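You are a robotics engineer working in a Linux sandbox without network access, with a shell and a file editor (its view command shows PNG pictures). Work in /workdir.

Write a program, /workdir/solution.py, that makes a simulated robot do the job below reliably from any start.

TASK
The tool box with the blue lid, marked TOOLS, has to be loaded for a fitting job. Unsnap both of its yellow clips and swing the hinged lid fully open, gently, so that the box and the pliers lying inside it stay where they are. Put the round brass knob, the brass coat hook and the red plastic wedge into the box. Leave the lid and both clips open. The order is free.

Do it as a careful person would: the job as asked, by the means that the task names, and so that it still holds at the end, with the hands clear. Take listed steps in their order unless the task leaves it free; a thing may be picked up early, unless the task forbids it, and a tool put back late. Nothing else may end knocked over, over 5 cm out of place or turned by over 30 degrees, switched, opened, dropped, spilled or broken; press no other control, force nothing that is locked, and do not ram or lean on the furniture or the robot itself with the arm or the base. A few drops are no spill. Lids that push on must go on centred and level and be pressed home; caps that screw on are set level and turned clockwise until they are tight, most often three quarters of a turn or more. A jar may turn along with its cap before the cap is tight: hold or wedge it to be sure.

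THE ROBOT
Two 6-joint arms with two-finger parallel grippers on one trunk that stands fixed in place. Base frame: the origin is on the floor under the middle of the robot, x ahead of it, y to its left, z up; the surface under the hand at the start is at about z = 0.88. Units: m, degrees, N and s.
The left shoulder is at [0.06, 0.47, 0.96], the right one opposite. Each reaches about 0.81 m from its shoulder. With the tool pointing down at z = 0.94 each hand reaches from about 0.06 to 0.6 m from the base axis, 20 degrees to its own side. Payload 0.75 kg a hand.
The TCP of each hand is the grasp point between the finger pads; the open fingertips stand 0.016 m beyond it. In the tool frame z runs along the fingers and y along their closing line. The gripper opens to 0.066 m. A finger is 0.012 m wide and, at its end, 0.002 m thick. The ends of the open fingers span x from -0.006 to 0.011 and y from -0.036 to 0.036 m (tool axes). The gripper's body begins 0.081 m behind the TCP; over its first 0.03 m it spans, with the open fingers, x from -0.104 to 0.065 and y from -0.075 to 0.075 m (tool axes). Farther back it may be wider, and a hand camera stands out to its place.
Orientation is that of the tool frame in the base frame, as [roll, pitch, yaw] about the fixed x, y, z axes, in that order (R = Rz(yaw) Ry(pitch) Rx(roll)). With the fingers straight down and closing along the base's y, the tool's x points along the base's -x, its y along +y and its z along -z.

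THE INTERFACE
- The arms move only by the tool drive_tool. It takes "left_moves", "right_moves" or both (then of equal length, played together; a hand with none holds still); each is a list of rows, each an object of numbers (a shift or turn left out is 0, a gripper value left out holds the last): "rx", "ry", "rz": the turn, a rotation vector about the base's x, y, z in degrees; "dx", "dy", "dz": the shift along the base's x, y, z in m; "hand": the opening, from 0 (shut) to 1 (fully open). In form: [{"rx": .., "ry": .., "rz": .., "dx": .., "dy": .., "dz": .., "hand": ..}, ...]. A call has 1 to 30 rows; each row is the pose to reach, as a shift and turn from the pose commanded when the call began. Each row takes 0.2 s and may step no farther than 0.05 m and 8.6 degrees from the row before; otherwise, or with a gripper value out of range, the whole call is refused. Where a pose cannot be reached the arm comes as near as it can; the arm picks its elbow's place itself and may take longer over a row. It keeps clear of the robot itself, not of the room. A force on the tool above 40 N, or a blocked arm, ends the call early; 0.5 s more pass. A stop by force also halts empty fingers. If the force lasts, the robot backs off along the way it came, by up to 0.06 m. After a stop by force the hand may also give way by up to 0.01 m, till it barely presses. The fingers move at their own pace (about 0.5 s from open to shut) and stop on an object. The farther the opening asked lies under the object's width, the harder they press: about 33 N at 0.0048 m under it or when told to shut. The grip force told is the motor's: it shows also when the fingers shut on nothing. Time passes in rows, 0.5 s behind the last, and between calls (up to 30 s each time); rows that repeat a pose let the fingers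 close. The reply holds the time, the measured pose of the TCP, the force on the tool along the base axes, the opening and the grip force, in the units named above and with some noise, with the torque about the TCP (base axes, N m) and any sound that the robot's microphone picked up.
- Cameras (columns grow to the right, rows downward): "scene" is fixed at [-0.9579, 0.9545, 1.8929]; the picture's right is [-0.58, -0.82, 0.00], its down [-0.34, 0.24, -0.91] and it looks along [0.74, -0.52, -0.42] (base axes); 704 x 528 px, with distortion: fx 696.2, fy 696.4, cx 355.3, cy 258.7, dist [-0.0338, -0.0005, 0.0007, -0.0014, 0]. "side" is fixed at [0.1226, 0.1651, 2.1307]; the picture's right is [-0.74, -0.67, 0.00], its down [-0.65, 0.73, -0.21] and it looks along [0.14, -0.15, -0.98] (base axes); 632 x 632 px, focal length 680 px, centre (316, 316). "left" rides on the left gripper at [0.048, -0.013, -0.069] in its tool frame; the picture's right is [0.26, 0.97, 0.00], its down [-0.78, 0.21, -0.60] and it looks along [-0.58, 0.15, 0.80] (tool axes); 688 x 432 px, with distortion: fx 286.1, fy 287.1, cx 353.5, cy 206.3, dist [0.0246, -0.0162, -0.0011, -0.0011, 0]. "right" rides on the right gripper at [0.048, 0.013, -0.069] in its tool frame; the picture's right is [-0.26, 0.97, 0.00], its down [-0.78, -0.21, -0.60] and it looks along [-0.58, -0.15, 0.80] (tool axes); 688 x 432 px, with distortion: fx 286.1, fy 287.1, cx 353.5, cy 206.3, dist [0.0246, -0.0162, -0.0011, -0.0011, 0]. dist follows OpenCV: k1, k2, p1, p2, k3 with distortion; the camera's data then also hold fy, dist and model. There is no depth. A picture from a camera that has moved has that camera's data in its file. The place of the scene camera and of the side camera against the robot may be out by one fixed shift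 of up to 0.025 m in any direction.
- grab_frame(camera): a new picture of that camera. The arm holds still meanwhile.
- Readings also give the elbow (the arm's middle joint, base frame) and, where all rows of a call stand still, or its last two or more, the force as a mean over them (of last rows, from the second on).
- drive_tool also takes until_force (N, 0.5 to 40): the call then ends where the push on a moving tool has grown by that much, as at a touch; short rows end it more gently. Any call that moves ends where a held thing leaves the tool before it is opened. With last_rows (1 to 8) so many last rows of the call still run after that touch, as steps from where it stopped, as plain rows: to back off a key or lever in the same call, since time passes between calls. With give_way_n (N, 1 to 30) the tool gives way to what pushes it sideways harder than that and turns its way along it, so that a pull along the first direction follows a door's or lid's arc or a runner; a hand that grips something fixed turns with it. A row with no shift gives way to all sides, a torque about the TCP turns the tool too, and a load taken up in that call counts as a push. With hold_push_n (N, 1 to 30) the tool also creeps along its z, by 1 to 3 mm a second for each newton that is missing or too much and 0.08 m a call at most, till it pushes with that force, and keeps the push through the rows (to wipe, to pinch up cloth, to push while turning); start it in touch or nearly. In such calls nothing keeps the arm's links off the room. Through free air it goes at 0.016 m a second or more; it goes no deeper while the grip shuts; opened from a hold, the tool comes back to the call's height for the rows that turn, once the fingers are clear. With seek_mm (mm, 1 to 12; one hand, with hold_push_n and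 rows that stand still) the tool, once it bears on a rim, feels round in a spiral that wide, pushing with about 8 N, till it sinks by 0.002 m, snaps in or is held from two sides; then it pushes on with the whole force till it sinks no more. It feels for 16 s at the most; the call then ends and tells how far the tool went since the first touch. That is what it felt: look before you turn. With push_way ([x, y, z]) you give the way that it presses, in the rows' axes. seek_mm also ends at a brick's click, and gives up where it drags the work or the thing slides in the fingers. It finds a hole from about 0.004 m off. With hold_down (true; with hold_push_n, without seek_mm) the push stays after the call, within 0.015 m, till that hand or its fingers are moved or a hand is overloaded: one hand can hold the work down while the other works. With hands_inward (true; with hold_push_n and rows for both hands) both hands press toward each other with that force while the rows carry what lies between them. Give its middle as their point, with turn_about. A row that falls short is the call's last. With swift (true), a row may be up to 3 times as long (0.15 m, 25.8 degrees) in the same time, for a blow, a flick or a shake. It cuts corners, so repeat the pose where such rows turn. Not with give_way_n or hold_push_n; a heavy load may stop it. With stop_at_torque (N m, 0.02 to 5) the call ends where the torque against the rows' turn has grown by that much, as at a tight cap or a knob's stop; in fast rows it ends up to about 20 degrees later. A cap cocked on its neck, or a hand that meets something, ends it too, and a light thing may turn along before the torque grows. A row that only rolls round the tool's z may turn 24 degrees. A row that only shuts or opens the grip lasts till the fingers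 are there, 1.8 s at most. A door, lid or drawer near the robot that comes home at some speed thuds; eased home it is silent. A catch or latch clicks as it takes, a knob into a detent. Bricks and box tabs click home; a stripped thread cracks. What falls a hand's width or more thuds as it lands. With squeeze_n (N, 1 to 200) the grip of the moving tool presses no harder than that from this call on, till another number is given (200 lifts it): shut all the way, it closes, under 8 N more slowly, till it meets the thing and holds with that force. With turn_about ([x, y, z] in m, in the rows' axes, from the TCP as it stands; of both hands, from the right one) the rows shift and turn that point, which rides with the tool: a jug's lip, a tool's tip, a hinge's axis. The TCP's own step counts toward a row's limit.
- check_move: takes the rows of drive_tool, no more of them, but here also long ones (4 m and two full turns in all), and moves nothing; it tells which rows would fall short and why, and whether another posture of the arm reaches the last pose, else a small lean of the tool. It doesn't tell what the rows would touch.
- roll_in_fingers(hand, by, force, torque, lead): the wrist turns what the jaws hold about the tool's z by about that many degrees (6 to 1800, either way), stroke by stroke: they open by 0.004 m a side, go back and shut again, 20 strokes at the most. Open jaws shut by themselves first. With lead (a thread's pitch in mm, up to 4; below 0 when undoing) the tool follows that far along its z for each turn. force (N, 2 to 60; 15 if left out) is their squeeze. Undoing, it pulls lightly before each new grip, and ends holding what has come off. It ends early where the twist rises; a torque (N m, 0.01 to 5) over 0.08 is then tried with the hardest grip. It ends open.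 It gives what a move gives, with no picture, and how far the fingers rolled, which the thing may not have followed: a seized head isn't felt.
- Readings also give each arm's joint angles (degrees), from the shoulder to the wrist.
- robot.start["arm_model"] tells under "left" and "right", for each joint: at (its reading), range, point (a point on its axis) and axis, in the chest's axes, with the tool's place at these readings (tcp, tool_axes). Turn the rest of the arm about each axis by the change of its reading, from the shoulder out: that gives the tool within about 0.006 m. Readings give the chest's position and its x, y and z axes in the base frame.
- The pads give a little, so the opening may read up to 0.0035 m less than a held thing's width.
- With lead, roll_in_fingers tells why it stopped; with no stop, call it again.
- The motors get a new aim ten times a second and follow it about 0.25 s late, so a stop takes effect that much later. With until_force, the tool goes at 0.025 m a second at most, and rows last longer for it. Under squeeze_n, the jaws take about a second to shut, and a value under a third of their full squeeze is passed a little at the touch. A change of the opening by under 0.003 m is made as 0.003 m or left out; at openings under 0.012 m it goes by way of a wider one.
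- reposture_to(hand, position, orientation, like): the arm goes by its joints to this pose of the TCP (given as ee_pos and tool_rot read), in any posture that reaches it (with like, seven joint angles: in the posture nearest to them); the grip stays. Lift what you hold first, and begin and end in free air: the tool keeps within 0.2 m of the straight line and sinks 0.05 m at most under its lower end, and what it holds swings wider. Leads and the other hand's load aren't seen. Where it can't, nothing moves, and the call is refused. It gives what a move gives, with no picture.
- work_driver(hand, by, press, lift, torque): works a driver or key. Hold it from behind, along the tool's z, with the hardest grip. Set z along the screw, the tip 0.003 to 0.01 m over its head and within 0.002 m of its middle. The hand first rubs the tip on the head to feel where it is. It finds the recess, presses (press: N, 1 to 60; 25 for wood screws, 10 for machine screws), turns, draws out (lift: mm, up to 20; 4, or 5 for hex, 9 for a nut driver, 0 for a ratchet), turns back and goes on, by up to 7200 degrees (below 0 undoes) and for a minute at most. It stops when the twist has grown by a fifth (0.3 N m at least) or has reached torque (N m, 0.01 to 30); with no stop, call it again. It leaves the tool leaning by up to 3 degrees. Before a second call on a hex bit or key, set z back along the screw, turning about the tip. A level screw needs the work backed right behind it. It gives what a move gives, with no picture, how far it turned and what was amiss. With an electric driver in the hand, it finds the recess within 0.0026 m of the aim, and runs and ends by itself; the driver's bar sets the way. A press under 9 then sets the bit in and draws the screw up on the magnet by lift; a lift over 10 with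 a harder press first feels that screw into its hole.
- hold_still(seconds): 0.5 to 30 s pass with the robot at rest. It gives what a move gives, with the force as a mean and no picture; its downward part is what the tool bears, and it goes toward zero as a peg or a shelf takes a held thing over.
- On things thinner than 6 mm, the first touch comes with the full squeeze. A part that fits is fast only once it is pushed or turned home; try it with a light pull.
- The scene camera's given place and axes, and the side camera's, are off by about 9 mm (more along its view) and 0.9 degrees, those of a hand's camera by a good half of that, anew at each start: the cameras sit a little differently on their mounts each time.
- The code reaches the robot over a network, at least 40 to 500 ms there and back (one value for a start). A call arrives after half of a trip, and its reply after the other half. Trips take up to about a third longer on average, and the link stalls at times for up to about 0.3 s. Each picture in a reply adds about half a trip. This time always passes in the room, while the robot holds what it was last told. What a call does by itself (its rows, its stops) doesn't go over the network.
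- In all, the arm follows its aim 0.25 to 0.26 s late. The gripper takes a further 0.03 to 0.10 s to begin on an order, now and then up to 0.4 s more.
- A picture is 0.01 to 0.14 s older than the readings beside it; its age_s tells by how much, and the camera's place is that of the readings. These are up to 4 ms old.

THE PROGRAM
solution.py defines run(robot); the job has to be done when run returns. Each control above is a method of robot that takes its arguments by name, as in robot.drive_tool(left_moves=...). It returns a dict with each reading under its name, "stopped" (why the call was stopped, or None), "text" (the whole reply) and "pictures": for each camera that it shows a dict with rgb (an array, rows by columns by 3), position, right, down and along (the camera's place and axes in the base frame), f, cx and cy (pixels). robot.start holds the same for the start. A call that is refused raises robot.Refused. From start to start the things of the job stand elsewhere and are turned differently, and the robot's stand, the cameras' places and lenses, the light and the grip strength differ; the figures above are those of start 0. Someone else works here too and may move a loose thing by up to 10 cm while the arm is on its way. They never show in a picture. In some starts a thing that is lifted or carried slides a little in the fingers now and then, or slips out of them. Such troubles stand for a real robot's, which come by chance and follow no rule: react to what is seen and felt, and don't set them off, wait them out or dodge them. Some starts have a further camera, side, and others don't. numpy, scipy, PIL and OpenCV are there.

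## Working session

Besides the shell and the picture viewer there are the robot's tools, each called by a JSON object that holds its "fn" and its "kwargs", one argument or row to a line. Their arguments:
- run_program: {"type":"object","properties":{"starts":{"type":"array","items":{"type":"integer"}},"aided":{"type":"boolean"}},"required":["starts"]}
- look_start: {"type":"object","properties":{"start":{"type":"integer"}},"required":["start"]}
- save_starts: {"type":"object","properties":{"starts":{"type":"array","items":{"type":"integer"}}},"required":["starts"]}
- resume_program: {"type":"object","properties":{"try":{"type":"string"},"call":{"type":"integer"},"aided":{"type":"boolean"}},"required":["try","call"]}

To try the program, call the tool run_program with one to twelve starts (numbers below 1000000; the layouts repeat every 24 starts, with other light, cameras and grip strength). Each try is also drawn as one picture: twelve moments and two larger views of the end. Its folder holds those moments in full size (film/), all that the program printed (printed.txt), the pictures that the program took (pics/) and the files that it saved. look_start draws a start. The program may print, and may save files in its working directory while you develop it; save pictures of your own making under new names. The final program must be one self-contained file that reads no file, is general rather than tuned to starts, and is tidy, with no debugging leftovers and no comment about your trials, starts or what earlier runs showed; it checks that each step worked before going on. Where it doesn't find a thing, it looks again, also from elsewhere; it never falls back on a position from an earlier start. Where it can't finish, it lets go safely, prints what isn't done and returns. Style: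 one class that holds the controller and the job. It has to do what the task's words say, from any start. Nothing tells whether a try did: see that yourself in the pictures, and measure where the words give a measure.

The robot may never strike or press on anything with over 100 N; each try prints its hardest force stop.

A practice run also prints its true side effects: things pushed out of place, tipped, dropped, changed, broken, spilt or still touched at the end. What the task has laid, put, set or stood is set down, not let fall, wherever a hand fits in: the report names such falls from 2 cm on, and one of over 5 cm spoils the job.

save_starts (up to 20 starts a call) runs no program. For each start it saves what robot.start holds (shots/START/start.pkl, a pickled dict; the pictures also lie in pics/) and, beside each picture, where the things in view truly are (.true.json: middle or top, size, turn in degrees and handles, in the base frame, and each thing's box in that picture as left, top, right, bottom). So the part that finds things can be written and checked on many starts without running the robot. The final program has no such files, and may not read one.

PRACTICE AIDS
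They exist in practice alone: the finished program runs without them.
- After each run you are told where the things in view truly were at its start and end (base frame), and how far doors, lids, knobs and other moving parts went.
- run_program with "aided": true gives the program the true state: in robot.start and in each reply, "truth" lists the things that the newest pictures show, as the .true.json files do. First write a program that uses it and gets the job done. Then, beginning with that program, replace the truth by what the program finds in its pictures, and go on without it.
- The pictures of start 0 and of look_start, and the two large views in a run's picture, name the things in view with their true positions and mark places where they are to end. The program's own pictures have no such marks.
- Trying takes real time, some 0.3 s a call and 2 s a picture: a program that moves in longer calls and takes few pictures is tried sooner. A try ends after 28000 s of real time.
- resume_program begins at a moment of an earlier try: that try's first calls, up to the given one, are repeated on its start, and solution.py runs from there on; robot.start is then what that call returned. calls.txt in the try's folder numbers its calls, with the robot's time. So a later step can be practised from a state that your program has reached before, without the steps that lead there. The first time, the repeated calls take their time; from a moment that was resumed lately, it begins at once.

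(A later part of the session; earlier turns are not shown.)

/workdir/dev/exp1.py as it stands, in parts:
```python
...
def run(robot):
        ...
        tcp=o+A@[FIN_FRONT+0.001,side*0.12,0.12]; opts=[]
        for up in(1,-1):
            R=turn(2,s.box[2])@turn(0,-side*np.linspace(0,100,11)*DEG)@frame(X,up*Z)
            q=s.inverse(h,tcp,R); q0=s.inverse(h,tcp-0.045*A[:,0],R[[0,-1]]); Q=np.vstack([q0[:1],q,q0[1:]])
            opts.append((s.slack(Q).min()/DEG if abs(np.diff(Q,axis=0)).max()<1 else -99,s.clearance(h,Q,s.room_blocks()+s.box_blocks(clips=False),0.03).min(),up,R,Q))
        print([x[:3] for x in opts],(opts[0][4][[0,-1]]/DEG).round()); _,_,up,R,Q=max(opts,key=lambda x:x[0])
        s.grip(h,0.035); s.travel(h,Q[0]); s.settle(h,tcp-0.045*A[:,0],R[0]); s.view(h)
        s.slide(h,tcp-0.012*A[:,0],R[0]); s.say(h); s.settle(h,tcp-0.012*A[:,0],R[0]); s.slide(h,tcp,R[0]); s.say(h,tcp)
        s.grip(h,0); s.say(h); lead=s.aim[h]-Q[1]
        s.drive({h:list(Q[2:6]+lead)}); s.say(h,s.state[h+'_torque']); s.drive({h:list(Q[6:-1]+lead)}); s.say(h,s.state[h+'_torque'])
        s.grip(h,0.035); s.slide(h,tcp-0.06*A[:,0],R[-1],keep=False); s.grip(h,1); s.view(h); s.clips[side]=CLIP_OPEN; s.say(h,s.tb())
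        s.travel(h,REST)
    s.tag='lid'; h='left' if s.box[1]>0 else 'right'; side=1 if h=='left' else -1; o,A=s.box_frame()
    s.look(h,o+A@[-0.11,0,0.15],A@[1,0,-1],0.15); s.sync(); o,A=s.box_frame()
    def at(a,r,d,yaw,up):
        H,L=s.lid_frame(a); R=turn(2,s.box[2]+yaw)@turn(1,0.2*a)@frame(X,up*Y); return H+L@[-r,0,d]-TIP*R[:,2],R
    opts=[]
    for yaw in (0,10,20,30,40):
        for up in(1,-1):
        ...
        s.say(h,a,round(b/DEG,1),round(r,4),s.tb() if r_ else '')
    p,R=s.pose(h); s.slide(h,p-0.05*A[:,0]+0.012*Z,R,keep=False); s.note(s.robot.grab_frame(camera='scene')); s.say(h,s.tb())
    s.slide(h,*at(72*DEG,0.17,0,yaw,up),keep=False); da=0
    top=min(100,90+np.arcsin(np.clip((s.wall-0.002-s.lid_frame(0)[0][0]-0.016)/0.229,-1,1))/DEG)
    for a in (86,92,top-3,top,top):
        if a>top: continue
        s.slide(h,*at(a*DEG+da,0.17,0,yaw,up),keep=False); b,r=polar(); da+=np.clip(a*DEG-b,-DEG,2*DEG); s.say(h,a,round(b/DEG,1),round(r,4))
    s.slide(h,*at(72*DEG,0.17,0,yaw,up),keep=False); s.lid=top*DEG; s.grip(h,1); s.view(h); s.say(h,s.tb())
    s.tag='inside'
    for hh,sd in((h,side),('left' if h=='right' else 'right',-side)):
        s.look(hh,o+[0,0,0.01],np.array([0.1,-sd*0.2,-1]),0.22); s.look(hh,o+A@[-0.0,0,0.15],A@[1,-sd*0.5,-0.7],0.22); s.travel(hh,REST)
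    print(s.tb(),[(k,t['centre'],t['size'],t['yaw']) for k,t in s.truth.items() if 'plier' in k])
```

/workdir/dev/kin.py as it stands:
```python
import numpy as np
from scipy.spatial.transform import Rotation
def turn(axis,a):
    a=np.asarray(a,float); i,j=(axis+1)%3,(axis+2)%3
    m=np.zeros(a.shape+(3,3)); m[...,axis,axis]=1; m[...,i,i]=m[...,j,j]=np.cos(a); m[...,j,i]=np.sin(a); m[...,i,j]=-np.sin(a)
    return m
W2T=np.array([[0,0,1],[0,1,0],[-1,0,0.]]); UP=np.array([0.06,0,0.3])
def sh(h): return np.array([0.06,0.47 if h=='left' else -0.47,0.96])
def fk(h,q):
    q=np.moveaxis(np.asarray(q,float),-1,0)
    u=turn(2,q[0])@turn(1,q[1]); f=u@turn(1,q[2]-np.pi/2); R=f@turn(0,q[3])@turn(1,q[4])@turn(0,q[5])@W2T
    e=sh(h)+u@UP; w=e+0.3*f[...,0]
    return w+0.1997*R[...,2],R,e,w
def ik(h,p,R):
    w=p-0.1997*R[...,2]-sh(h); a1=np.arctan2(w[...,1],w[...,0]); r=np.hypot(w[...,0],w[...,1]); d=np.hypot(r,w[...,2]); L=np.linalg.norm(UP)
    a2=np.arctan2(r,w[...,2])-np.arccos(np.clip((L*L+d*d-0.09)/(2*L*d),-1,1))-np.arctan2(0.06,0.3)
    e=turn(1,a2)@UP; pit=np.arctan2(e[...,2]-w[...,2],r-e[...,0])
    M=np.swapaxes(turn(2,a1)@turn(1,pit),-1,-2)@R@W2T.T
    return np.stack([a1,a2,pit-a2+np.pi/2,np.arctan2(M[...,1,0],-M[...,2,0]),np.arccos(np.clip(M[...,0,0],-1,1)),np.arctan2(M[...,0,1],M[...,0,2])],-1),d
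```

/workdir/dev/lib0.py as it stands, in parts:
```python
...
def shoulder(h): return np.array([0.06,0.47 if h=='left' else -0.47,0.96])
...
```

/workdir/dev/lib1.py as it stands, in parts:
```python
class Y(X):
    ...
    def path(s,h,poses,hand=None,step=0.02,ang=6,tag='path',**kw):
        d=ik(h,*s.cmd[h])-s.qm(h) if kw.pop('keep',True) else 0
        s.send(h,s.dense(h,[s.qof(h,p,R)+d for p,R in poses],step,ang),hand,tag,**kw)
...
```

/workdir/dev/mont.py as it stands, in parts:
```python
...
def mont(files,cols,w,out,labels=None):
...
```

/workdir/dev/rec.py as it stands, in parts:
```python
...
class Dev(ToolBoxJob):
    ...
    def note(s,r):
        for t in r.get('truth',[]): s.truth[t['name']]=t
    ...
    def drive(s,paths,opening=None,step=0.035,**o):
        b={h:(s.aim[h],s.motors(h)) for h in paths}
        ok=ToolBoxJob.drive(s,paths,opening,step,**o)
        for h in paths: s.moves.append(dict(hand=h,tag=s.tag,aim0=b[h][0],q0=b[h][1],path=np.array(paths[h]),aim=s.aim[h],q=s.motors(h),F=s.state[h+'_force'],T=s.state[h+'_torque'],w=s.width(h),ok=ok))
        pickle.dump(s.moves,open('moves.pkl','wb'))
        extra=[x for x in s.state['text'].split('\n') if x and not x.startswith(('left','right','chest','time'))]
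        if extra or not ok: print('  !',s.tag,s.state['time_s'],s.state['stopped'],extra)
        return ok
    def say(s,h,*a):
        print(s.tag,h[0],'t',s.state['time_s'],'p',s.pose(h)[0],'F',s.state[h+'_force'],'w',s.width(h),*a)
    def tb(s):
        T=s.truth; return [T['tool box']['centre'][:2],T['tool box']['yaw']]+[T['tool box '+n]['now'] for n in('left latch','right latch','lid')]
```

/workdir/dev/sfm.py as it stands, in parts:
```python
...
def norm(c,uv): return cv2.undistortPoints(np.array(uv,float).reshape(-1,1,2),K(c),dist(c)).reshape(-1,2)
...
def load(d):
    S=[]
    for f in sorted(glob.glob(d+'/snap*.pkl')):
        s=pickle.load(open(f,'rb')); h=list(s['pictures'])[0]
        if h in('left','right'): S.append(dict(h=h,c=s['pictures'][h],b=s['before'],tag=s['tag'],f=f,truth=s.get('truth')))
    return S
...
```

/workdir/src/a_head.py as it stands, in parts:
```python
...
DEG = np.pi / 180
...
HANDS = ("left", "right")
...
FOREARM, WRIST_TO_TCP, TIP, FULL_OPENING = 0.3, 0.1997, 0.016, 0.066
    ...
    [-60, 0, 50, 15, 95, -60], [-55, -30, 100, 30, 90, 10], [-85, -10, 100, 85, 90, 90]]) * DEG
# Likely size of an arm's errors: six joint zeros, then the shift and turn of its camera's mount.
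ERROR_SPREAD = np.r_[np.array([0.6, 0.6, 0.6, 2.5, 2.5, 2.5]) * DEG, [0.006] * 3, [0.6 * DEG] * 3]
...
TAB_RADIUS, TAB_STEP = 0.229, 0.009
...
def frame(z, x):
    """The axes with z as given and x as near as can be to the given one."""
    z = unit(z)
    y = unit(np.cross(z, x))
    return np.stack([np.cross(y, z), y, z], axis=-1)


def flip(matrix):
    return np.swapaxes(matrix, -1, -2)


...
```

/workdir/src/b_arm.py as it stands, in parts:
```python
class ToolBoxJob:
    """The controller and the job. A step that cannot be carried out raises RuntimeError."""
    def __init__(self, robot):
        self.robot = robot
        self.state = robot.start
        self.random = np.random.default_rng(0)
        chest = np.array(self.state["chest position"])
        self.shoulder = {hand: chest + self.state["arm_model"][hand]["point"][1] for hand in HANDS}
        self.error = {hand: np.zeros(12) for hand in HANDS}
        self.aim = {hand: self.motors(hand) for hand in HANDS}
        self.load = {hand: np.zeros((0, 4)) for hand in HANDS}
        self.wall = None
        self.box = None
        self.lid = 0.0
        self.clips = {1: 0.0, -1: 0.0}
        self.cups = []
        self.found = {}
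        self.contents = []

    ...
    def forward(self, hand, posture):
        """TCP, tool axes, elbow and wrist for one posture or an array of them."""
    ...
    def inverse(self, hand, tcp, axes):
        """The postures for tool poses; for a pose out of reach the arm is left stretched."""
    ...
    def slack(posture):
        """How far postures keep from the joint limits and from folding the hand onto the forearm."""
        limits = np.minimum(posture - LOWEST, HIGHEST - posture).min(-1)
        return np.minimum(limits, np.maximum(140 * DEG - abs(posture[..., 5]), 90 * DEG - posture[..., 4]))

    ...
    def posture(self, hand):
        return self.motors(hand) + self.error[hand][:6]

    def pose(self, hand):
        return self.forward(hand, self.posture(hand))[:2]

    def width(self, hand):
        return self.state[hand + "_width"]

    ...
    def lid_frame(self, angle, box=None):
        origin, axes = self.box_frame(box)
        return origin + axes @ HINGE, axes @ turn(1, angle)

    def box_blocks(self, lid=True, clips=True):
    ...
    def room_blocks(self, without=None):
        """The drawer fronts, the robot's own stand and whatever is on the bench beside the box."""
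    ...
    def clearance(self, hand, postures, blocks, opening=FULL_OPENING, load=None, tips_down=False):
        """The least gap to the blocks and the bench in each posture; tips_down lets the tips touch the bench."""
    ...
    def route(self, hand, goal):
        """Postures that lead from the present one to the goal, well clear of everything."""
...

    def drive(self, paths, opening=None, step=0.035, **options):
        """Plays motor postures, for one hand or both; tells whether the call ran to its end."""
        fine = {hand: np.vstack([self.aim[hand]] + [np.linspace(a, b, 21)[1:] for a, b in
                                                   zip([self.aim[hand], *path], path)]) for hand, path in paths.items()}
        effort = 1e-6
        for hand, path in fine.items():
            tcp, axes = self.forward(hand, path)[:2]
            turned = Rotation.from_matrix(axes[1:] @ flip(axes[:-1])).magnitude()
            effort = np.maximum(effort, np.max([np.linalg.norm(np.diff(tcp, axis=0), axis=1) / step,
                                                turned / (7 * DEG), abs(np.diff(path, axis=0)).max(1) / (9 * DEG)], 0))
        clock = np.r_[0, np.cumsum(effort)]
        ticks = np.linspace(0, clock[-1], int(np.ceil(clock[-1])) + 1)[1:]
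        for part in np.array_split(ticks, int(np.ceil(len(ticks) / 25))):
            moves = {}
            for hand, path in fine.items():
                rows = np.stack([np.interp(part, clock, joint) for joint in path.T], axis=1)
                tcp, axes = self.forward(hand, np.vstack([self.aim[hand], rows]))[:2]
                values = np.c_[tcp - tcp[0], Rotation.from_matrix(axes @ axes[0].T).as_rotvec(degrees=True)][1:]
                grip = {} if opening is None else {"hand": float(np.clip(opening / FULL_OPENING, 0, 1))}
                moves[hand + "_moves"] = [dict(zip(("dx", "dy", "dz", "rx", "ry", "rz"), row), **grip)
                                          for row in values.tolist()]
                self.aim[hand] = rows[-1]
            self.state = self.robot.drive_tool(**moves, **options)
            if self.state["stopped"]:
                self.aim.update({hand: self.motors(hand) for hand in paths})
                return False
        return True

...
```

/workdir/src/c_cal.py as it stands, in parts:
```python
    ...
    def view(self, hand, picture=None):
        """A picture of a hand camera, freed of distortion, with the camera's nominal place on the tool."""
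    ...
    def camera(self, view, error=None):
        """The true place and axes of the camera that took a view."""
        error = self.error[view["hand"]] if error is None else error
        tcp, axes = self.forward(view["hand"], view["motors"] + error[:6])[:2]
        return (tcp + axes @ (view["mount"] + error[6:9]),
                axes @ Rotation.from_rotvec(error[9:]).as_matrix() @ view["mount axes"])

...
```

```bash
cd /workdir; head -28 runs/009_start4/printed.txt | cut -c1-220; cat > dev/fric.py <<'E'
import sys,pickle,glob; sys.path.insert(0,'/workdir/dev')
import numpy as np
np.set_printoptions(precision=1,suppress=True,linewidth=170)
M=pickle.load(open(sys.argv[1]+'/moves.pkl','rb'))
for m in M:
    if m['hand']==sys.argv[2] and m['tag'] in sys.argv[3:]:
        prev=m['path'][-2] if len(m['path'])>1 else m['aim0']
        print(m['tag'][:5],'q',np.degrees(m['q']).round(),'d',np.degrees(m['q']-m['q0']),'e',np.degrees(m['aim']-m['q']))
E
python3 dev/fric.py runs/009_start4 left survey 'coat hook' lid
```

```text
cal (np.int64(1277), np.int64(3402)) wall 0.5820306531073854
[0.13 0.11 0.11 0.01 0.01 0.23 0.07 0.1  0.06 0.1  0.09 0.97 0.11 0.12 0.11 0.01 0.01 0.23 0.06 0.09 0.05 0.08 0.09 0.97]
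left [-0.86  0.24  0.35  2.96 -0.9  -1.7 ] [-4.4 -1.1 -1.7] [-0.57  0.41 -0.1 ]
right [-0.29  0.12 -0.48  1.71  0.19  0.72] [-10.1  -2.9  10.7] [0.4  0.19 0.02]
coat hook l t 41.5 p [0.3242 0.3753 0.9705] F [1.6, 1.1, 6.6] w 0.066 True
coat hook l t 46.0 p [0.283  0.3694 0.9515] F [9.2, -6.0, 1.8] w 0.066 True
coat hook l t 51.4 p [0.3118 0.4319 0.955 ] F [-10.7, -5.7, -2.7] w 0.066 True
cabinet knob r t 53.9 p [ 0.3471 -0.2638  0.9751] F [2.2, 1.2, 7.0] w 0.066 True
cabinet knob r t 57.5 p [ 0.3001 -0.274   0.944 ] F [6.3, 10.9, 0.1] w 0.066 True
cabinet knob r t 63.3 p [ 0.3477 -0.3202  0.9716] F [-12.3, 0.5, -2.9] w 0.066 True
levelling wedge r t 66.2 p [ 0.4267 -0.3364  0.9643] F [-13.2, -5.9, -4.0] w 0.066 True
levelling wedge r t 68.9 p [ 0.3872 -0.3442  0.9401] F [11.3, 6.4, -0.8] w 0.066 True
levelling wedge r t 73.7 p [ 0.4344 -0.4009  0.962 ] F [-13.7, 3.0, -1.4] w 0.066 True
[(np.float64(23.738398629432865), np.float64(0.010871771078651227), 1), (-99, np.float64(0.02178000000000002), -1)] [[-97.   9. 136.  84.  94.  35.]
 [-97.   9. 136.  84.  94. -65.]]
clip l t 87.5 p [0.2573 0.1935 0.9987] F [-2.5, -3.5, 3.0] w 0.035
clip l t 91.8 p [0.2695 0.1917 1.0019] F [-0.6, -9.0, -8.2] w 0.035 [0.272 0.193 1.   ]
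clip l t 92.8 p [0.2703 0.1927 1.0021] F [-2.7, -4.3, -2.6] w 0.0058
clip l t 94.6 p [0.2705 0.1934 1.0014] F [-2.0, -6.6, -2.1] w 0.0058 [0.12, -0.41, 0.11]
clip l t 96.9 p [0.2707 0.1943 1.0003] F [0.2, -2.7, -0.5] w 0.0071 [0.57, 0.47, -0.22]
clip l t 100.7 p [0.2125 0.1955 1.0002] F [4.1, 9.2, 2.5] w 0.066 [[0.411, 0.07], -90.0, 90.0, 0.0, -0.0]
[(np.float64(26.725705824301933), np.float64(0.010871771078651227), 1), (-99, np.float64(0.021780000000000077), -1)] [[ 94.  28. 103. -87.  93. -49.]
 [ 94.  28. 103. -87.  93.  51.]]
clip r t 123.5 p [ 0.2585 -0.0498  0.9992] F [-1.2, 9.7, -0.1] w 0.035
clip r t 125.1 p [ 0.2725 -0.0507  0.9979] F [-1.3, 4.4, -1.8] w 0.035 [ 0.273 -0.05   1.   ]
clip r t 126.1 p [ 0.2734 -0.0496  0.9981] F [-2.2, 8.3, -0.1] w 0.0058
clip r t 127.9 p [ 0.2733 -0.0479  0.9977] F [1.3, 14.8, 0.4] w 0.0058 [-0.08, -0.2, -0.33]
clip r t 130.3 p [ 0.2735 -0.0468  1.0003] F [1.0, 10.2, -1.7] w 0.0073 [-0.67, 0.3, 0.27]
surve q [ 90. -60. 129. -74.  91. -90.] d [ 90.4 -40.1  37.9 -73.9 -17.9 -90.2] e [-0.3 -0.5  1.1 -1.2 -0.9  0.4]
surve q [ 40. -25.  85. -59. 110. -95.] d [-50.   34.3 -44.   14.4  19.4  -5. ] e [-0.3  0.2  0.1 -0.5 -0.3  0.4]
surve q [ 10. -15.  65. -59. 110. -61.] d [-30.   10.1 -20.2   0.1  -0.1  34.5] e [-0.2  0.1  0.3 -0.6 -0.3  0.9]
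surve q [-25. -18. 104. -67.  36. -78.] d [-35.3  -3.3  39.1  -7.3 -74.7 -16.9] e [ 0.1 -1.7  1.2 -3.3 -0.6  2.9]
surve q [-55. -19. 105.   7.  31. -67.] d [-30.3  -0.7   0.9  73.6  -5.   10.6] e [ 0.3 -1.   0.2 -1.9 -0.6  2.3]
surve q [-65.   0.  86.  55.  80. -95.] d [ -9.8  19.1 -19.1  48.   49.6 -27.8] e [ 0.1 -0.1 -0.7  0.1 -0.2  0.1]
surve q [-61.   0.  50.  16.  95. -61.] d [  4.3   0.1 -35.6 -38.7  15.2  34.5] e [ 0.8 -0.2 -0.1 -1.2 -0.4  0.6]
surve q [-55. -29.  99.  30.  90.  10.] d [  5.5 -29.2  49.3  13.4  -5.1  70.5] e [ 0.3 -1.   0.7  0.4 -0.3  0.1]
surve q [-85. -10. 100.  84.  90.  91.] d [-29.7  19.    0.4  54.1   0.   80.8] e [-0.  -0.   0.3  1.3 -0.3 -0.7]
surve q [ -0. -18.  92.   0. 109.   0.] d [ 84.5  -7.9  -8.2 -83.3  18.4 -90.6] e [ 0.4 -1.1 -0.5 -0.4  0.2 -0.1]
coat  q [-15. -12. 120.  -9.  73.  19.] d [-14.4   5.9  28.6  -9.3 -36.   19.1] e [-0.3  1.  -0.1 -0.1 -0.   0.4]
coat  q [-46. -38. 154.  42.  43.  69.] d [-31.3 -26.   33.4  51.3 -30.2  49.6] e [-0.8 -0.1  0.5  2.2 -0.2 -2.4]
coat  q [ 23.  -7. 130. -44.  81.  53.] d [ 68.9  31.1 -23.4 -86.4  38.4 -15.9] e [ 0.   0.9 -1.  -0.4  0.1  0.1]
lid q [-92.   7.  81.  42.  97. -36.] d [-92.8  25.3  -9.9  45.3 -12.9 -38.1] e [-0.1  0.4 -1.1  0.3  0.1 -0.2]
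lid q [-92.   7.  80.  43.  97. -37.] d [-0.2  0.3 -0.3  0.3  0.  -0.2] e [ 0.2  0.  -0.8  0.   0.1 -0. ]
lid q [-92.  16. 114.  91.  86. -40.] d [ -0.2   9.5  33.8  47.9 -11.   -3.2] e [ 0.2  0.7 -0.1  0.5  0.3 -0.6]
lid q [-92.  17. 115.  91.  86. -40.] d [ 0.2  0.9  0.3  0.8  0.1 -0.5] e [ 0.2  0.6 -0.5  0.1  0.6 -0.6]
lid q [-92.  17. 115.  91.  86. -41.] d [ 0.   0.   0.  -0.1  0.3 -0.3] e [ 0.2  0.3 -1.  -0.2  0.6 -0.4]
lid q [-92.  17. 114.  91.  86. -40.] d [-0.   0.1 -0.1 -0.1  0.1  0.3] e [ 0.2  0.1 -1.3 -0.4  0.5 -0.3]
lid q [-92.  17. 114.  91.  86. -40.] d [ 0.  -0.1 -0.3 -0.1 -0.  -0. ] e [ 0.1 -0.1 -1.3 -0.5  0.5 -0.3]
lid q [-85.  17. 114.  95.  81. -41.] d [ 6.7  0.1 -0.4  4.1 -5.1 -0.6] e [ 0.3 -0.5 -0.8  0.1  0.4 -0.3]
lid q [-85.  17. 114.  96.  81. -41.] d [ 0.3 -0.   0.   0.3 -0.2 -0.1] e [ 0.3 -0.8 -0.4  0.4  0.5 -0.3]
lid q [-85.  17. 114.  96.  81. -41.] d [ 0.1 -0.   0.5  0.7  0.1 -0.1] e [ 0.1 -1.1 -0.4 -0.1  0.6 -0.1]
lid q [-85.  17. 114.  96.  81. -41.] d [ 0.   0.  -0.  -0.3  0.   0.1] e [-0.  -1.4 -0.4 -0.2  0.6 -0.1]
lid q [-85.  17. 114.  96.  81. -41.] d [-0.1 -0.2  0.  -0.1 -0.   0.4] e [-0.1 -1.5 -0.5 -0.3  0.6 -0.4]
lid q [-85.  14. 113.  93.  79. -33.] d [-0.  -3.3 -1.4 -2.7 -2.1  7.5] e [-0.1 -2.  -1.2  0.3  0.4  0.1]
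lid q [-85.  11. 111.  91.  78. -27.] d [ 0.3 -2.8 -2.2 -2.3 -1.4  5.6] e [ 0.  -1.9 -1.2  0.6  0.3 -0.3]
lid q [-84.   8. 107.  89.  76. -21.] d [ 1.1 -2.8 -3.6 -2.3 -2.1  6.6] e [ 0.1 -1.9 -1.3  0.4  0.3  0.1]
lid q [-81.   6. 101.  85.  73. -12.] d [ 2.4 -2.2 -5.8 -3.4 -3.   9.2] e [ 0.2 -2.  -1.2  0.2  0.4 -0.2]
lid q [-78.   5.  94.  81.  69.  -2.] d [ 3.  -0.8 -6.8 -4.6 -3.1  9.3] e [ 0.3 -2.  -1.4  0.5  0.5 -0.3]
lid q [-74.   5.  86.  75.  67.   7.] d [ 3.9 -0.  -8.4 -5.4 -2.8  9.2] e [ 0.4 -1.2 -1.1  0.7  0.5 -0. ]
lid q [-69.   6.  77.  69.  64.  16.] d [ 5.1  0.9 -8.9 -5.9 -2.8  9.5] e [ 0.3  0.3 -1.1  0.6  0.4 -0.4]
lid q [-64.  10.  69.  63.  61.  25.] d [ 5.6  3.8 -8.5 -6.2 -2.8  8.4] e [ 0.1  0.4 -1.3  0.4  0.5 -0.6]
lid q [-59.  16.  57.  56.  61.  34.] d [  4.8   5.8 -11.2  -7.3  -0.5   9.1] e [ 0.2 -0.1 -0.6  0.5  0.1 -0.7]
lid q [-55.  21.  47.  49.  61.  41.] d [ 3.8  5.3 -9.9 -6.2  0.5  7.4] e [ 0.1  0.1 -0.9  0.6  0.4 -0.6]
lid q [-61.  18.  54.  52.  65.  38.] d [-5.4 -3.5  6.1  2.9  3.5 -3.3] e [-0.3 -2.2  0.2  1.   0.5 -0.8]
lid q [-61.  13.  76.  66.  55.  16.] d [ -0.3  -4.8  22.6  13.7  -9.2 -21.6] e [-0.3 -1.8  0.   1.4  0.6 -1.1]
lid q [-56.  16.  67.  58.  54.  27.] d [ 4.6  3.  -9.5 -8.  -1.2 10.5] e [ 0.1  0.3 -1.3  0.5  0.5 -0.9]
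lid q [-54.  19.  61.  54.  54.  32.] d [ 2.4  3.3 -6.  -4.4 -0.1  4.9] e [ 0.1  0.1 -1.   0.5  0.5 -0.6]
lid q [-52.  21.  57.  51.  54.  35.] d [ 1.5  2.2 -3.8 -3.1  0.1  3.5] e [ 0.1  0.2 -1.1  0.8  0.6 -0.9]
lid q [-51.  22.  55.  49.  54.  37.] d [ 0.9  1.2 -1.9 -1.5 -0.1  1.5] e [ 0.1  0.4 -1.6  0.5  0.9 -0.4]
lid q [-51.  23.  54.  48.  55.  37.] d [ 0.   0.6 -1.2 -0.7  0.6  0.6] e [ 0.1 -0.1 -0.5  1.2  0.3 -1. ]
lid q [-61.  13.  76.  67.  55.  16.] d [ -9.5 -10.   22.2  18.2   0.7 -21.4] e [-0.2 -2.1  0.2  1.   0.6 -0.8]
lid q [-61.  13.  76.  67.  55.  16.] d [-0.1 -0.2  0.4  0.3  0.2 -0.2] e [-0.1 -1.9 -0.1  0.7  0.5 -0.6]
```

```bash
cd /workdir; cat > dev/fric2.py <<'E'
import sys,pickle,glob; sys.path.insert(0,'/workdir/dev')
from kin import *
np.set_printoptions(precision=2,suppress=True,linewidth=170)
def grav(q):
    p,R,e,w=fk('left',q); s=sh('left'); c=w+0.1*R[:,2]-0.01*R[:,0]
    u=turn(2,q[0])@turn(1,q[1]); f=u@turn(1,q[2]-np.pi/2); r=f@turn(0,q[3])
    P=[s,s,e,w,w,w]; A=[np.array([0,0,1.]),u[:,1],u[:,1],f[:,0],r[:,1],R[:,2]]; ms=[(0.8,(s+e)/2,1),(0.7,(e+w)/2,2),(0.9,c,5)]
    return np.array([sum(np.cross(c-P[j],[0,0,-9.8*m])@A[j] for m,c,k in ms if k>=j) for j in range(6)])
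for d in sys.argv[1:]:
  M=pickle.load(open(d+'/moves.pkl','rb'))
  for h in('left','right'):
    L=[m for m in M if m['hand']==h]; p0,R0=fk(h,L[0]['aim0'])[:2]
    dp=np.array([0.3,np.sign(p0[1])*0.47,1.16])-p0; dR=R0.T@np.diag([-1,1,-1.])
    for fix in (1,):
        E=[];G=[];S=[]
        for m in L:
            if not m['ok']: break
            if m['tag']=='clip' and m['w']<0.02: continue
            p,R=fk(h,m['aim'])[:2]; a=ik(h,p+dp,R@dR)[0] if fix else m['aim']
            prev=m['path'][-2] if len(m['path'])>1 else m['aim0']; last=m['aim']-prev; dq=m['q']-m['q0']
            s=np.sign(last)*((abs(last)>0.06)|((abs(dq)>0.03)&(np.sign(dq)==np.sign(last))&(abs(last)>0.003)))
            if m['q'][4]<0.8: s=s*0
            E.append(np.degrees(a-m['q'])); G.append(grav(m['q'])); S.append(s)
        E,G,S=map(np.array,(E,G,S)); out=[]
        for j in range(6):
            k=S[:,j]!=0; A=np.c_[S[k,j],G[k,j]]; x=np.linalg.lstsq(A,E[k,j],rcond=1e-6)[0]; out.append('%5.2f %5.2f (%.2f/%.2f)'%(*x,(A@x-E[k,j]).std(),E[k,j].std()))
        print(d[-9:],h[0],' | '.join(out))
E
python3 dev/fric2.py runs/009_start4
```

```text
09_start4 l  0.27  0.00 (0.20/0.31) |  1.03 -0.17 (0.28/1.08) |  0.58 -0.12 (0.30/0.64) |  0.28 -0.61 (0.23/0.48) |  0.10 -0.22 (0.28/0.30) |  0.22 -0.92 (0.24/0.30)
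09_start4 r  0.23  0.00 (0.18/0.30) |  0.73 -0.12 (0.33/0.69) |  0.52 -0.08 (0.54/0.73) |  0.40 -0.41 (0.20/0.61) |  0.08 -0.31 (0.37/0.39) |  0.13 -2.73 (0.20/0.23)
```

```bash
cd /workdir; cat > dev/off.py <<'E'
import sys,pickle,glob,importlib.util,numpy as np,cv2
sys.path.insert(0,'/workdir/dev'); from mont import mont
np.set_printoptions(precision=4,suppress=True,linewidth=170)
src=''.join(open(f).read() for f in sorted(glob.glob('/workdir/src/*.py'))); exec(compile(src,'core','exec'))
class R: start=pickle.load(open('/workdir/shots/0/start.pkl','rb'))
def load(d):
    V=[]
    for f in sorted(glob.glob(d+'/view*.pkl')):
        v=pickle.load(open(f,'rb')); v['rgb']=cv2.imdecode(v.pop('png'),1); v['n']=len(V); V.append(v)
    s=ToolBoxJob(R); s.error=V[-1]['error']; s.wall=V[-1]['wall']
    return s,V
def pj(s,v,P):
    t,C=s.camera(v); Q=(np.array(P,float)-t)@C@v['lens'].T; return Q[...,:2]/Q[...,2:]
def rect(s,v,o,u,w,n,m):
    P=o+np.arange(n)[None,:,None]*u+np.arange(m)[:,None,None]*w
    return cv2.remap(v['rgb'],pj(s,v,P).astype('f'),None,cv2.INTER_CUBIC)
E
cat > dev/t1.py <<'E'
from off import *
s,V=load('runs/009_start4'); ims=[]
for n,z in(('coat hook',0.889),('cabinet knob',0.904),('levelling wedge',0.88)):
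    for v in V:
        if v['tag']==n:
            t=v['truth'][n]; A=turn(2,t['yaw']*DEG); c=np.r_[t['centre'][:2],z]; r=0.0003
            im=np.ascontiguousarray(rect(s,v,c+A@[-200*r,150*r,0],A[:,0]*r,-A[:,1]*r,400,300)[...,::-1])
            for k in range(-60,61,10):
                for j in range(-40,41,10): cv2.circle(im,(round(200+k/0.3),round(150-j/0.3)),1+(k==0 and j==0),(0,255,0),-1)
            ims.append(im); print(n,((s.camera(v)[0]-c)@A).round(3))
mont(ims,3,400,'dev/m1.png',['']*9)
E
python3 dev/t1.py
```

```text
coat hook [ 0.048 -0.034  0.153]
coat hook [ 0.074 -0.051  0.134]
coat hook [ 0.06  -0.122  0.121]
cabinet knob [-0.037  0.03   0.13 ]
cabinet knob [-0.118  0.019  0.072]
cabinet knob [-0.053 -0.051  0.137]
levelling wedge [ 0.051 -0.015  0.143]
levelling wedge [0.117 0.028 0.088]
levelling wedge [0.014 0.082 0.151]
```

View /workdir/dev/m1.png

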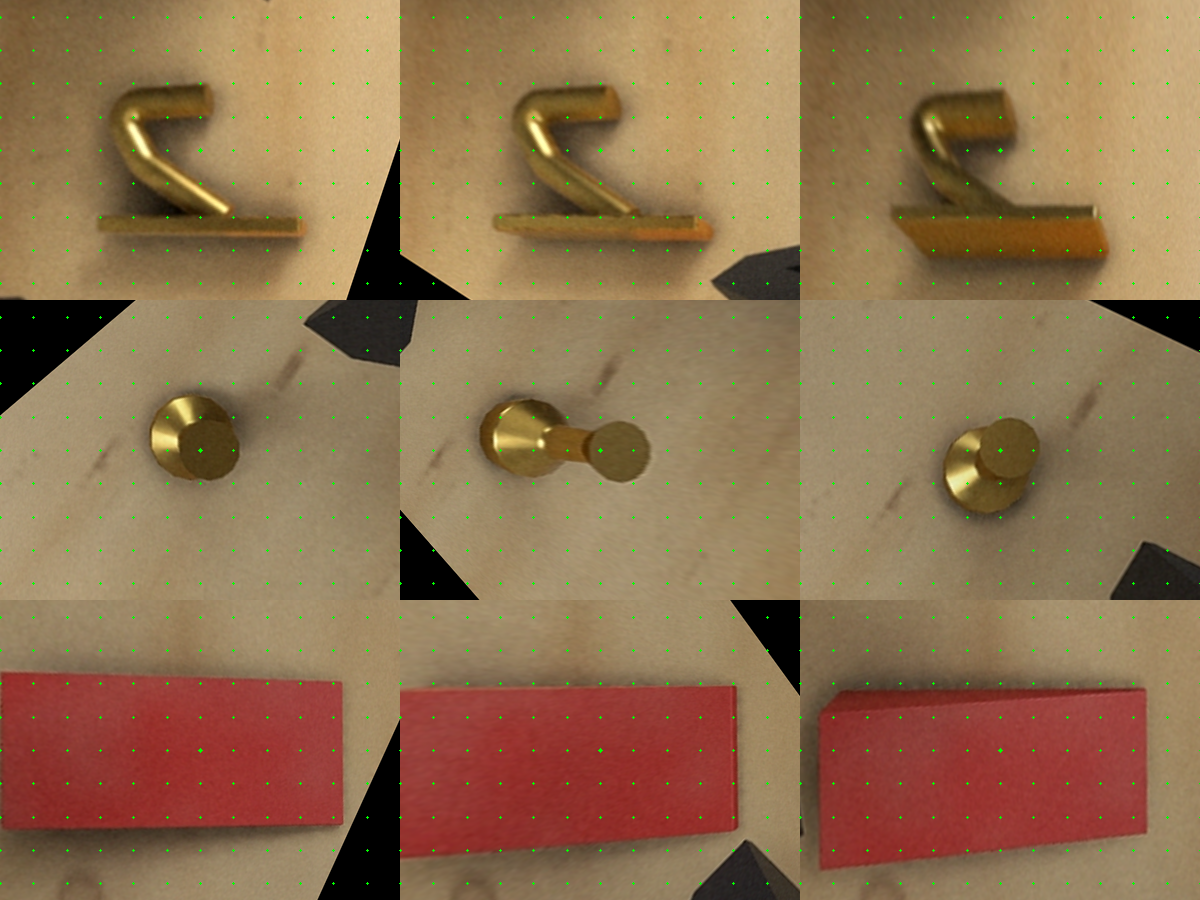

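```bash
cd /workdir; python3 - <<'E'
s=open('src/b_arm.py').read()
a=s.index('    def drive(self')
s=s[:a]+'''    def orders(self, hand, path):
        """Motor postures that bring the soft, sticky joints along a path, in twenty steps to each leg."""
        legs = zip([self.target[hand], *path], path)
        postures = np.vstack([self.target[hand]] + [np.linspace(a, b, 21)[1:] for a, b in legs])
        leans = [self.lean[hand]]
        for change in np.diff(postures, axis=0):
            leans.append(np.clip(leans[-1] + change / (0.15 * DEG), -1, 1))
        reach = np.linalg.norm((self.forward(hand, postures)[3] - self.shoulder[hand])[:, :2], axis=1)
        motors = postures - self.error[hand][:6] + FRICTION * leans + SAG + reach[:, None] * SAG_BY_REACH
        self.target[hand], self.lean[hand] = postures[-1], leans[-1]
        return np.vstack([self.aim[hand], motors[1:]])

    def drive(self, paths, opening=None, step=0.035):
        """Moves one hand or both through postures; tells whether that ran to its end."""
        orders, effort = {hand: self.orders(hand, path) for hand, path in paths.items()}, 1e-6
        for hand, motors in orders.items():
            tcp, axes = self.forward(hand, motors)[:2]
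            turned = Rotation.from_matrix(axes[1:] @ flip(axes[:-1])).magnitude()
            effort = np.maximum(effort, np.max([np.linalg.norm(np.diff(tcp, axis=0), axis=1) / step, turned / (7 * DEG),
                                                abs(np.diff(motors, axis=0)).max(1) / (9 * DEG)], axis=0))
        clock = np.r_[0, np.cumsum(effort)]
        ticks = np.linspace(0, clock[-1], int(np.ceil(clock[-1])) + 1)[1:]
        grip = {} if opening is None else {"hand": float(np.clip(opening / FULL_OPENING, 0, 1))}
        for part in np.array_split(ticks, int(np.ceil(len(ticks) / 25))):
            moves = {}
            for hand, motors in orders.items():
                rows = np.stack([np.interp(part, clock, joint) for joint in motors.T], axis=1)
                tcp, axes = self.forward(hand, np.vstack([self.aim[hand], rows]))[:2]
                values = np.c_[tcp - tcp[0], Rotation.from_matrix(axes @ axes[0].T).as_rotvec(degrees=True)][1:]
                moves[hand + "_moves"] = [dict(zip(("dx", "dy", "dz", "rx", "ry", "rz"), row), **grip)
                                          for row in values.tolist()]
                self.aim[hand] = rows[-1]
            self.state = self.robot.drive_tool(**moves)
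            if self.state["stopped"]:
                for hand in paths:
                    self.aim[hand], self.target[hand] = self.motors(hand), self.posture(hand)
                return False
        return True

    def grip(self, hand, opening):
        self.drive({hand: [self.target[hand]]}, opening)
        return self.width(hand)

    def travel(self, hand, goal, step=0.035):
        self.trim[hand] = np.zeros(6)
        if not self.drive({hand: self.route(hand, goal)}, step=step):
            raise RuntimeError(f"the {hand} arm was stopped: {self.state['stopped']}")

    def settle(self, hand, tcp, axes, within=0.0015):
        """Takes up what the soft joints have left between the tool and a pose in free air."""
        goal = self.inverse(hand, tcp, axes)
        for _ in range(3):
            if np.linalg.norm(self.pose(hand)[0] - tcp) < within:
                break
            self.trim[hand] = np.clip(self.target[hand] - self.posture(hand), -2.5 * DEG, 2.5 * DEG)
            self.drive({hand: [goal + self.trim[hand]]})

    def slide(self, hand, tcp, axes, step=0.012):
        """Moves the tool along a straight line."""
        start, start_axes = self.forward(hand, self.target[hand] - self.trim[hand])[:2]
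        share = np.linspace(0, 1, 7)[1:, None]
        between = Rotation.from_rotvec(share * Rotation.from_matrix(axes @ start_axes.T).as_rotvec()).as_matrix()
        path = self.inverse(hand, start + share * (tcp - start), between @ start_axes)
        return self.drive({hand: path + self.trim[hand]}, step=step)

'''
s=s.replace('''        self.load =''','''        self.target = dict(self.aim)
        self.lean = {hand: np.zeros(6) for hand in HANDS}
        self.trim = {hand: np.zeros(6) for hand in HANDS}
        self.load =''')
open('src/b_arm.py','w').write(s)
s=open('src/a_head.py').read()
s=s.replace("# Likely size","""# What a joint trails its order by: against the way that it turns, and by the arm's weight.
FRICTION = np.array([0.2, 0.65, 0.4, 0.25, 0.05, 0.1]) * DEG
SAG, SAG_BY_REACH = np.array([0, 0, -0.3, 0, 0, 0]) * DEG, np.array([0, -1.6, 0, 0, 0, 0]) * DEG
# Likely size""")
open('src/a_head.py','w').write(s)
s=open('dev/rec.py').read()
s=s.replace("b={h:(s.aim[h],s.motors(h)) for h in paths}","b={h:(s.aim[h],s.motors(h),s.target[h]) for h in paths}").replace("aim0=b[h][0],","aim0=b[h][0],t0=b[h][2],lean=s.lean[h],post=s.posture(h),trim=s.trim[h],")
open('dev/rec.py','w').write(s)
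s=open('dev/exp1.py').read()
s=s.replace("lead=s.aim[h]-Q[1]","lead=s.trim[h]").replace(",keep=False","")
a=s.index("    def at(a,r,d"); b=s.index("    s.tag='inside'")
s=s[:a]+'''    W=0.03
    def at(a,yaw,up,r=None,d=None):
        H,L=s.lid_frame(a); R=turn(2,s.box[2]+yaw)@frame(X,up*Y)
        r=r or 0.2165+0.006*np.clip((a/DEG-55)/20,0,1); d=min(TAB_STEP,W*np.cos(a)) if d is None else d
        return H+L@[-r,0,d]-TIP*R[:,2]-(W/2+0.001)*Z,R
    opts=[]
    for yaw in (0,10,20,30,40):
        for up in(1,-1):
            P=[at(a*DEG,-side*yaw*DEG,up) for a in range(0,101,10)]; P=[(P[0][0]-0.05*A[:,0]-0.02*Z,P[0][1])]+P
            Q=np.array([s.inverse(h,*p) for p in P]); sl=s.slack(Q).min()/DEG if abs(np.diff(Q,axis=0)).max()<1 else -99
            c=s.clearance(h,Q,s.room_blocks()+s.box_blocks(lid=False),W).min(); opts.append((min(sl,20)-0.3*yaw+min(c,0.01)*3000,round(sl),round(float(c),3),yaw,up))
    print([x[1:] for x in opts]); _,_,_,yaw,up=max(opts); yaw*=-side*DEG; print('yaw',yaw/DEG,up)
    def polar():
        p,R=s.pose(h); H,L=s.lid_frame(0); d=(p+TIP*R[:,2]+(W/2+0.001)*Z-H)@L; r=np.hypot(d[0],d[2]); a=np.arctan2(d[2],-d[0]); return a-min(TAB_STEP,W*np.cos(a))/r,r
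    s.grip(h,W); p,R=at(0,yaw,up,d=-0.005); s.travel(h,s.inverse(h,p-0.045*A[:,0],R)); s.settle(h,p-0.045*A[:,0],R); s.slide(h,p,R); s.settle(h,p,R); s.say(h,polar())
    top=min(100,90+np.arcsin(np.clip((s.wall-s.lid_frame(0)[0][0]-0.016)/0.229,-1,1))/DEG); s.trim[h]*=0
    for a in (5,12,20,30,40,50,60,70,80,top-10,top-4,top):
        s.slide(h,*at(a*DEG,yaw,up)); b,r=polar()
        r_=s.robot.grab_frame(camera='scene') if a in(40,70,top) else None
        if r_: s.note(r_)
        s.say(h,a,round(b/DEG,1),round(r,4),s.tb() if r_ else '')
    p,R=s.pose(h); s.slide(h,p-0.06*A[:,0]+0.005*Z,R); s.lid=top*DEG; s.grip(h,1); s.view(h); s.say(h,s.tb())
'''+s[b:]
open('dev/exp1.py','w').write(s)
E
cat src/a_head.py src/b_arm.py src/c_cal.py dev/rec.py dev/exp1.py > solution.py; python3 -c "import solution"
```

```text
(no output)
```

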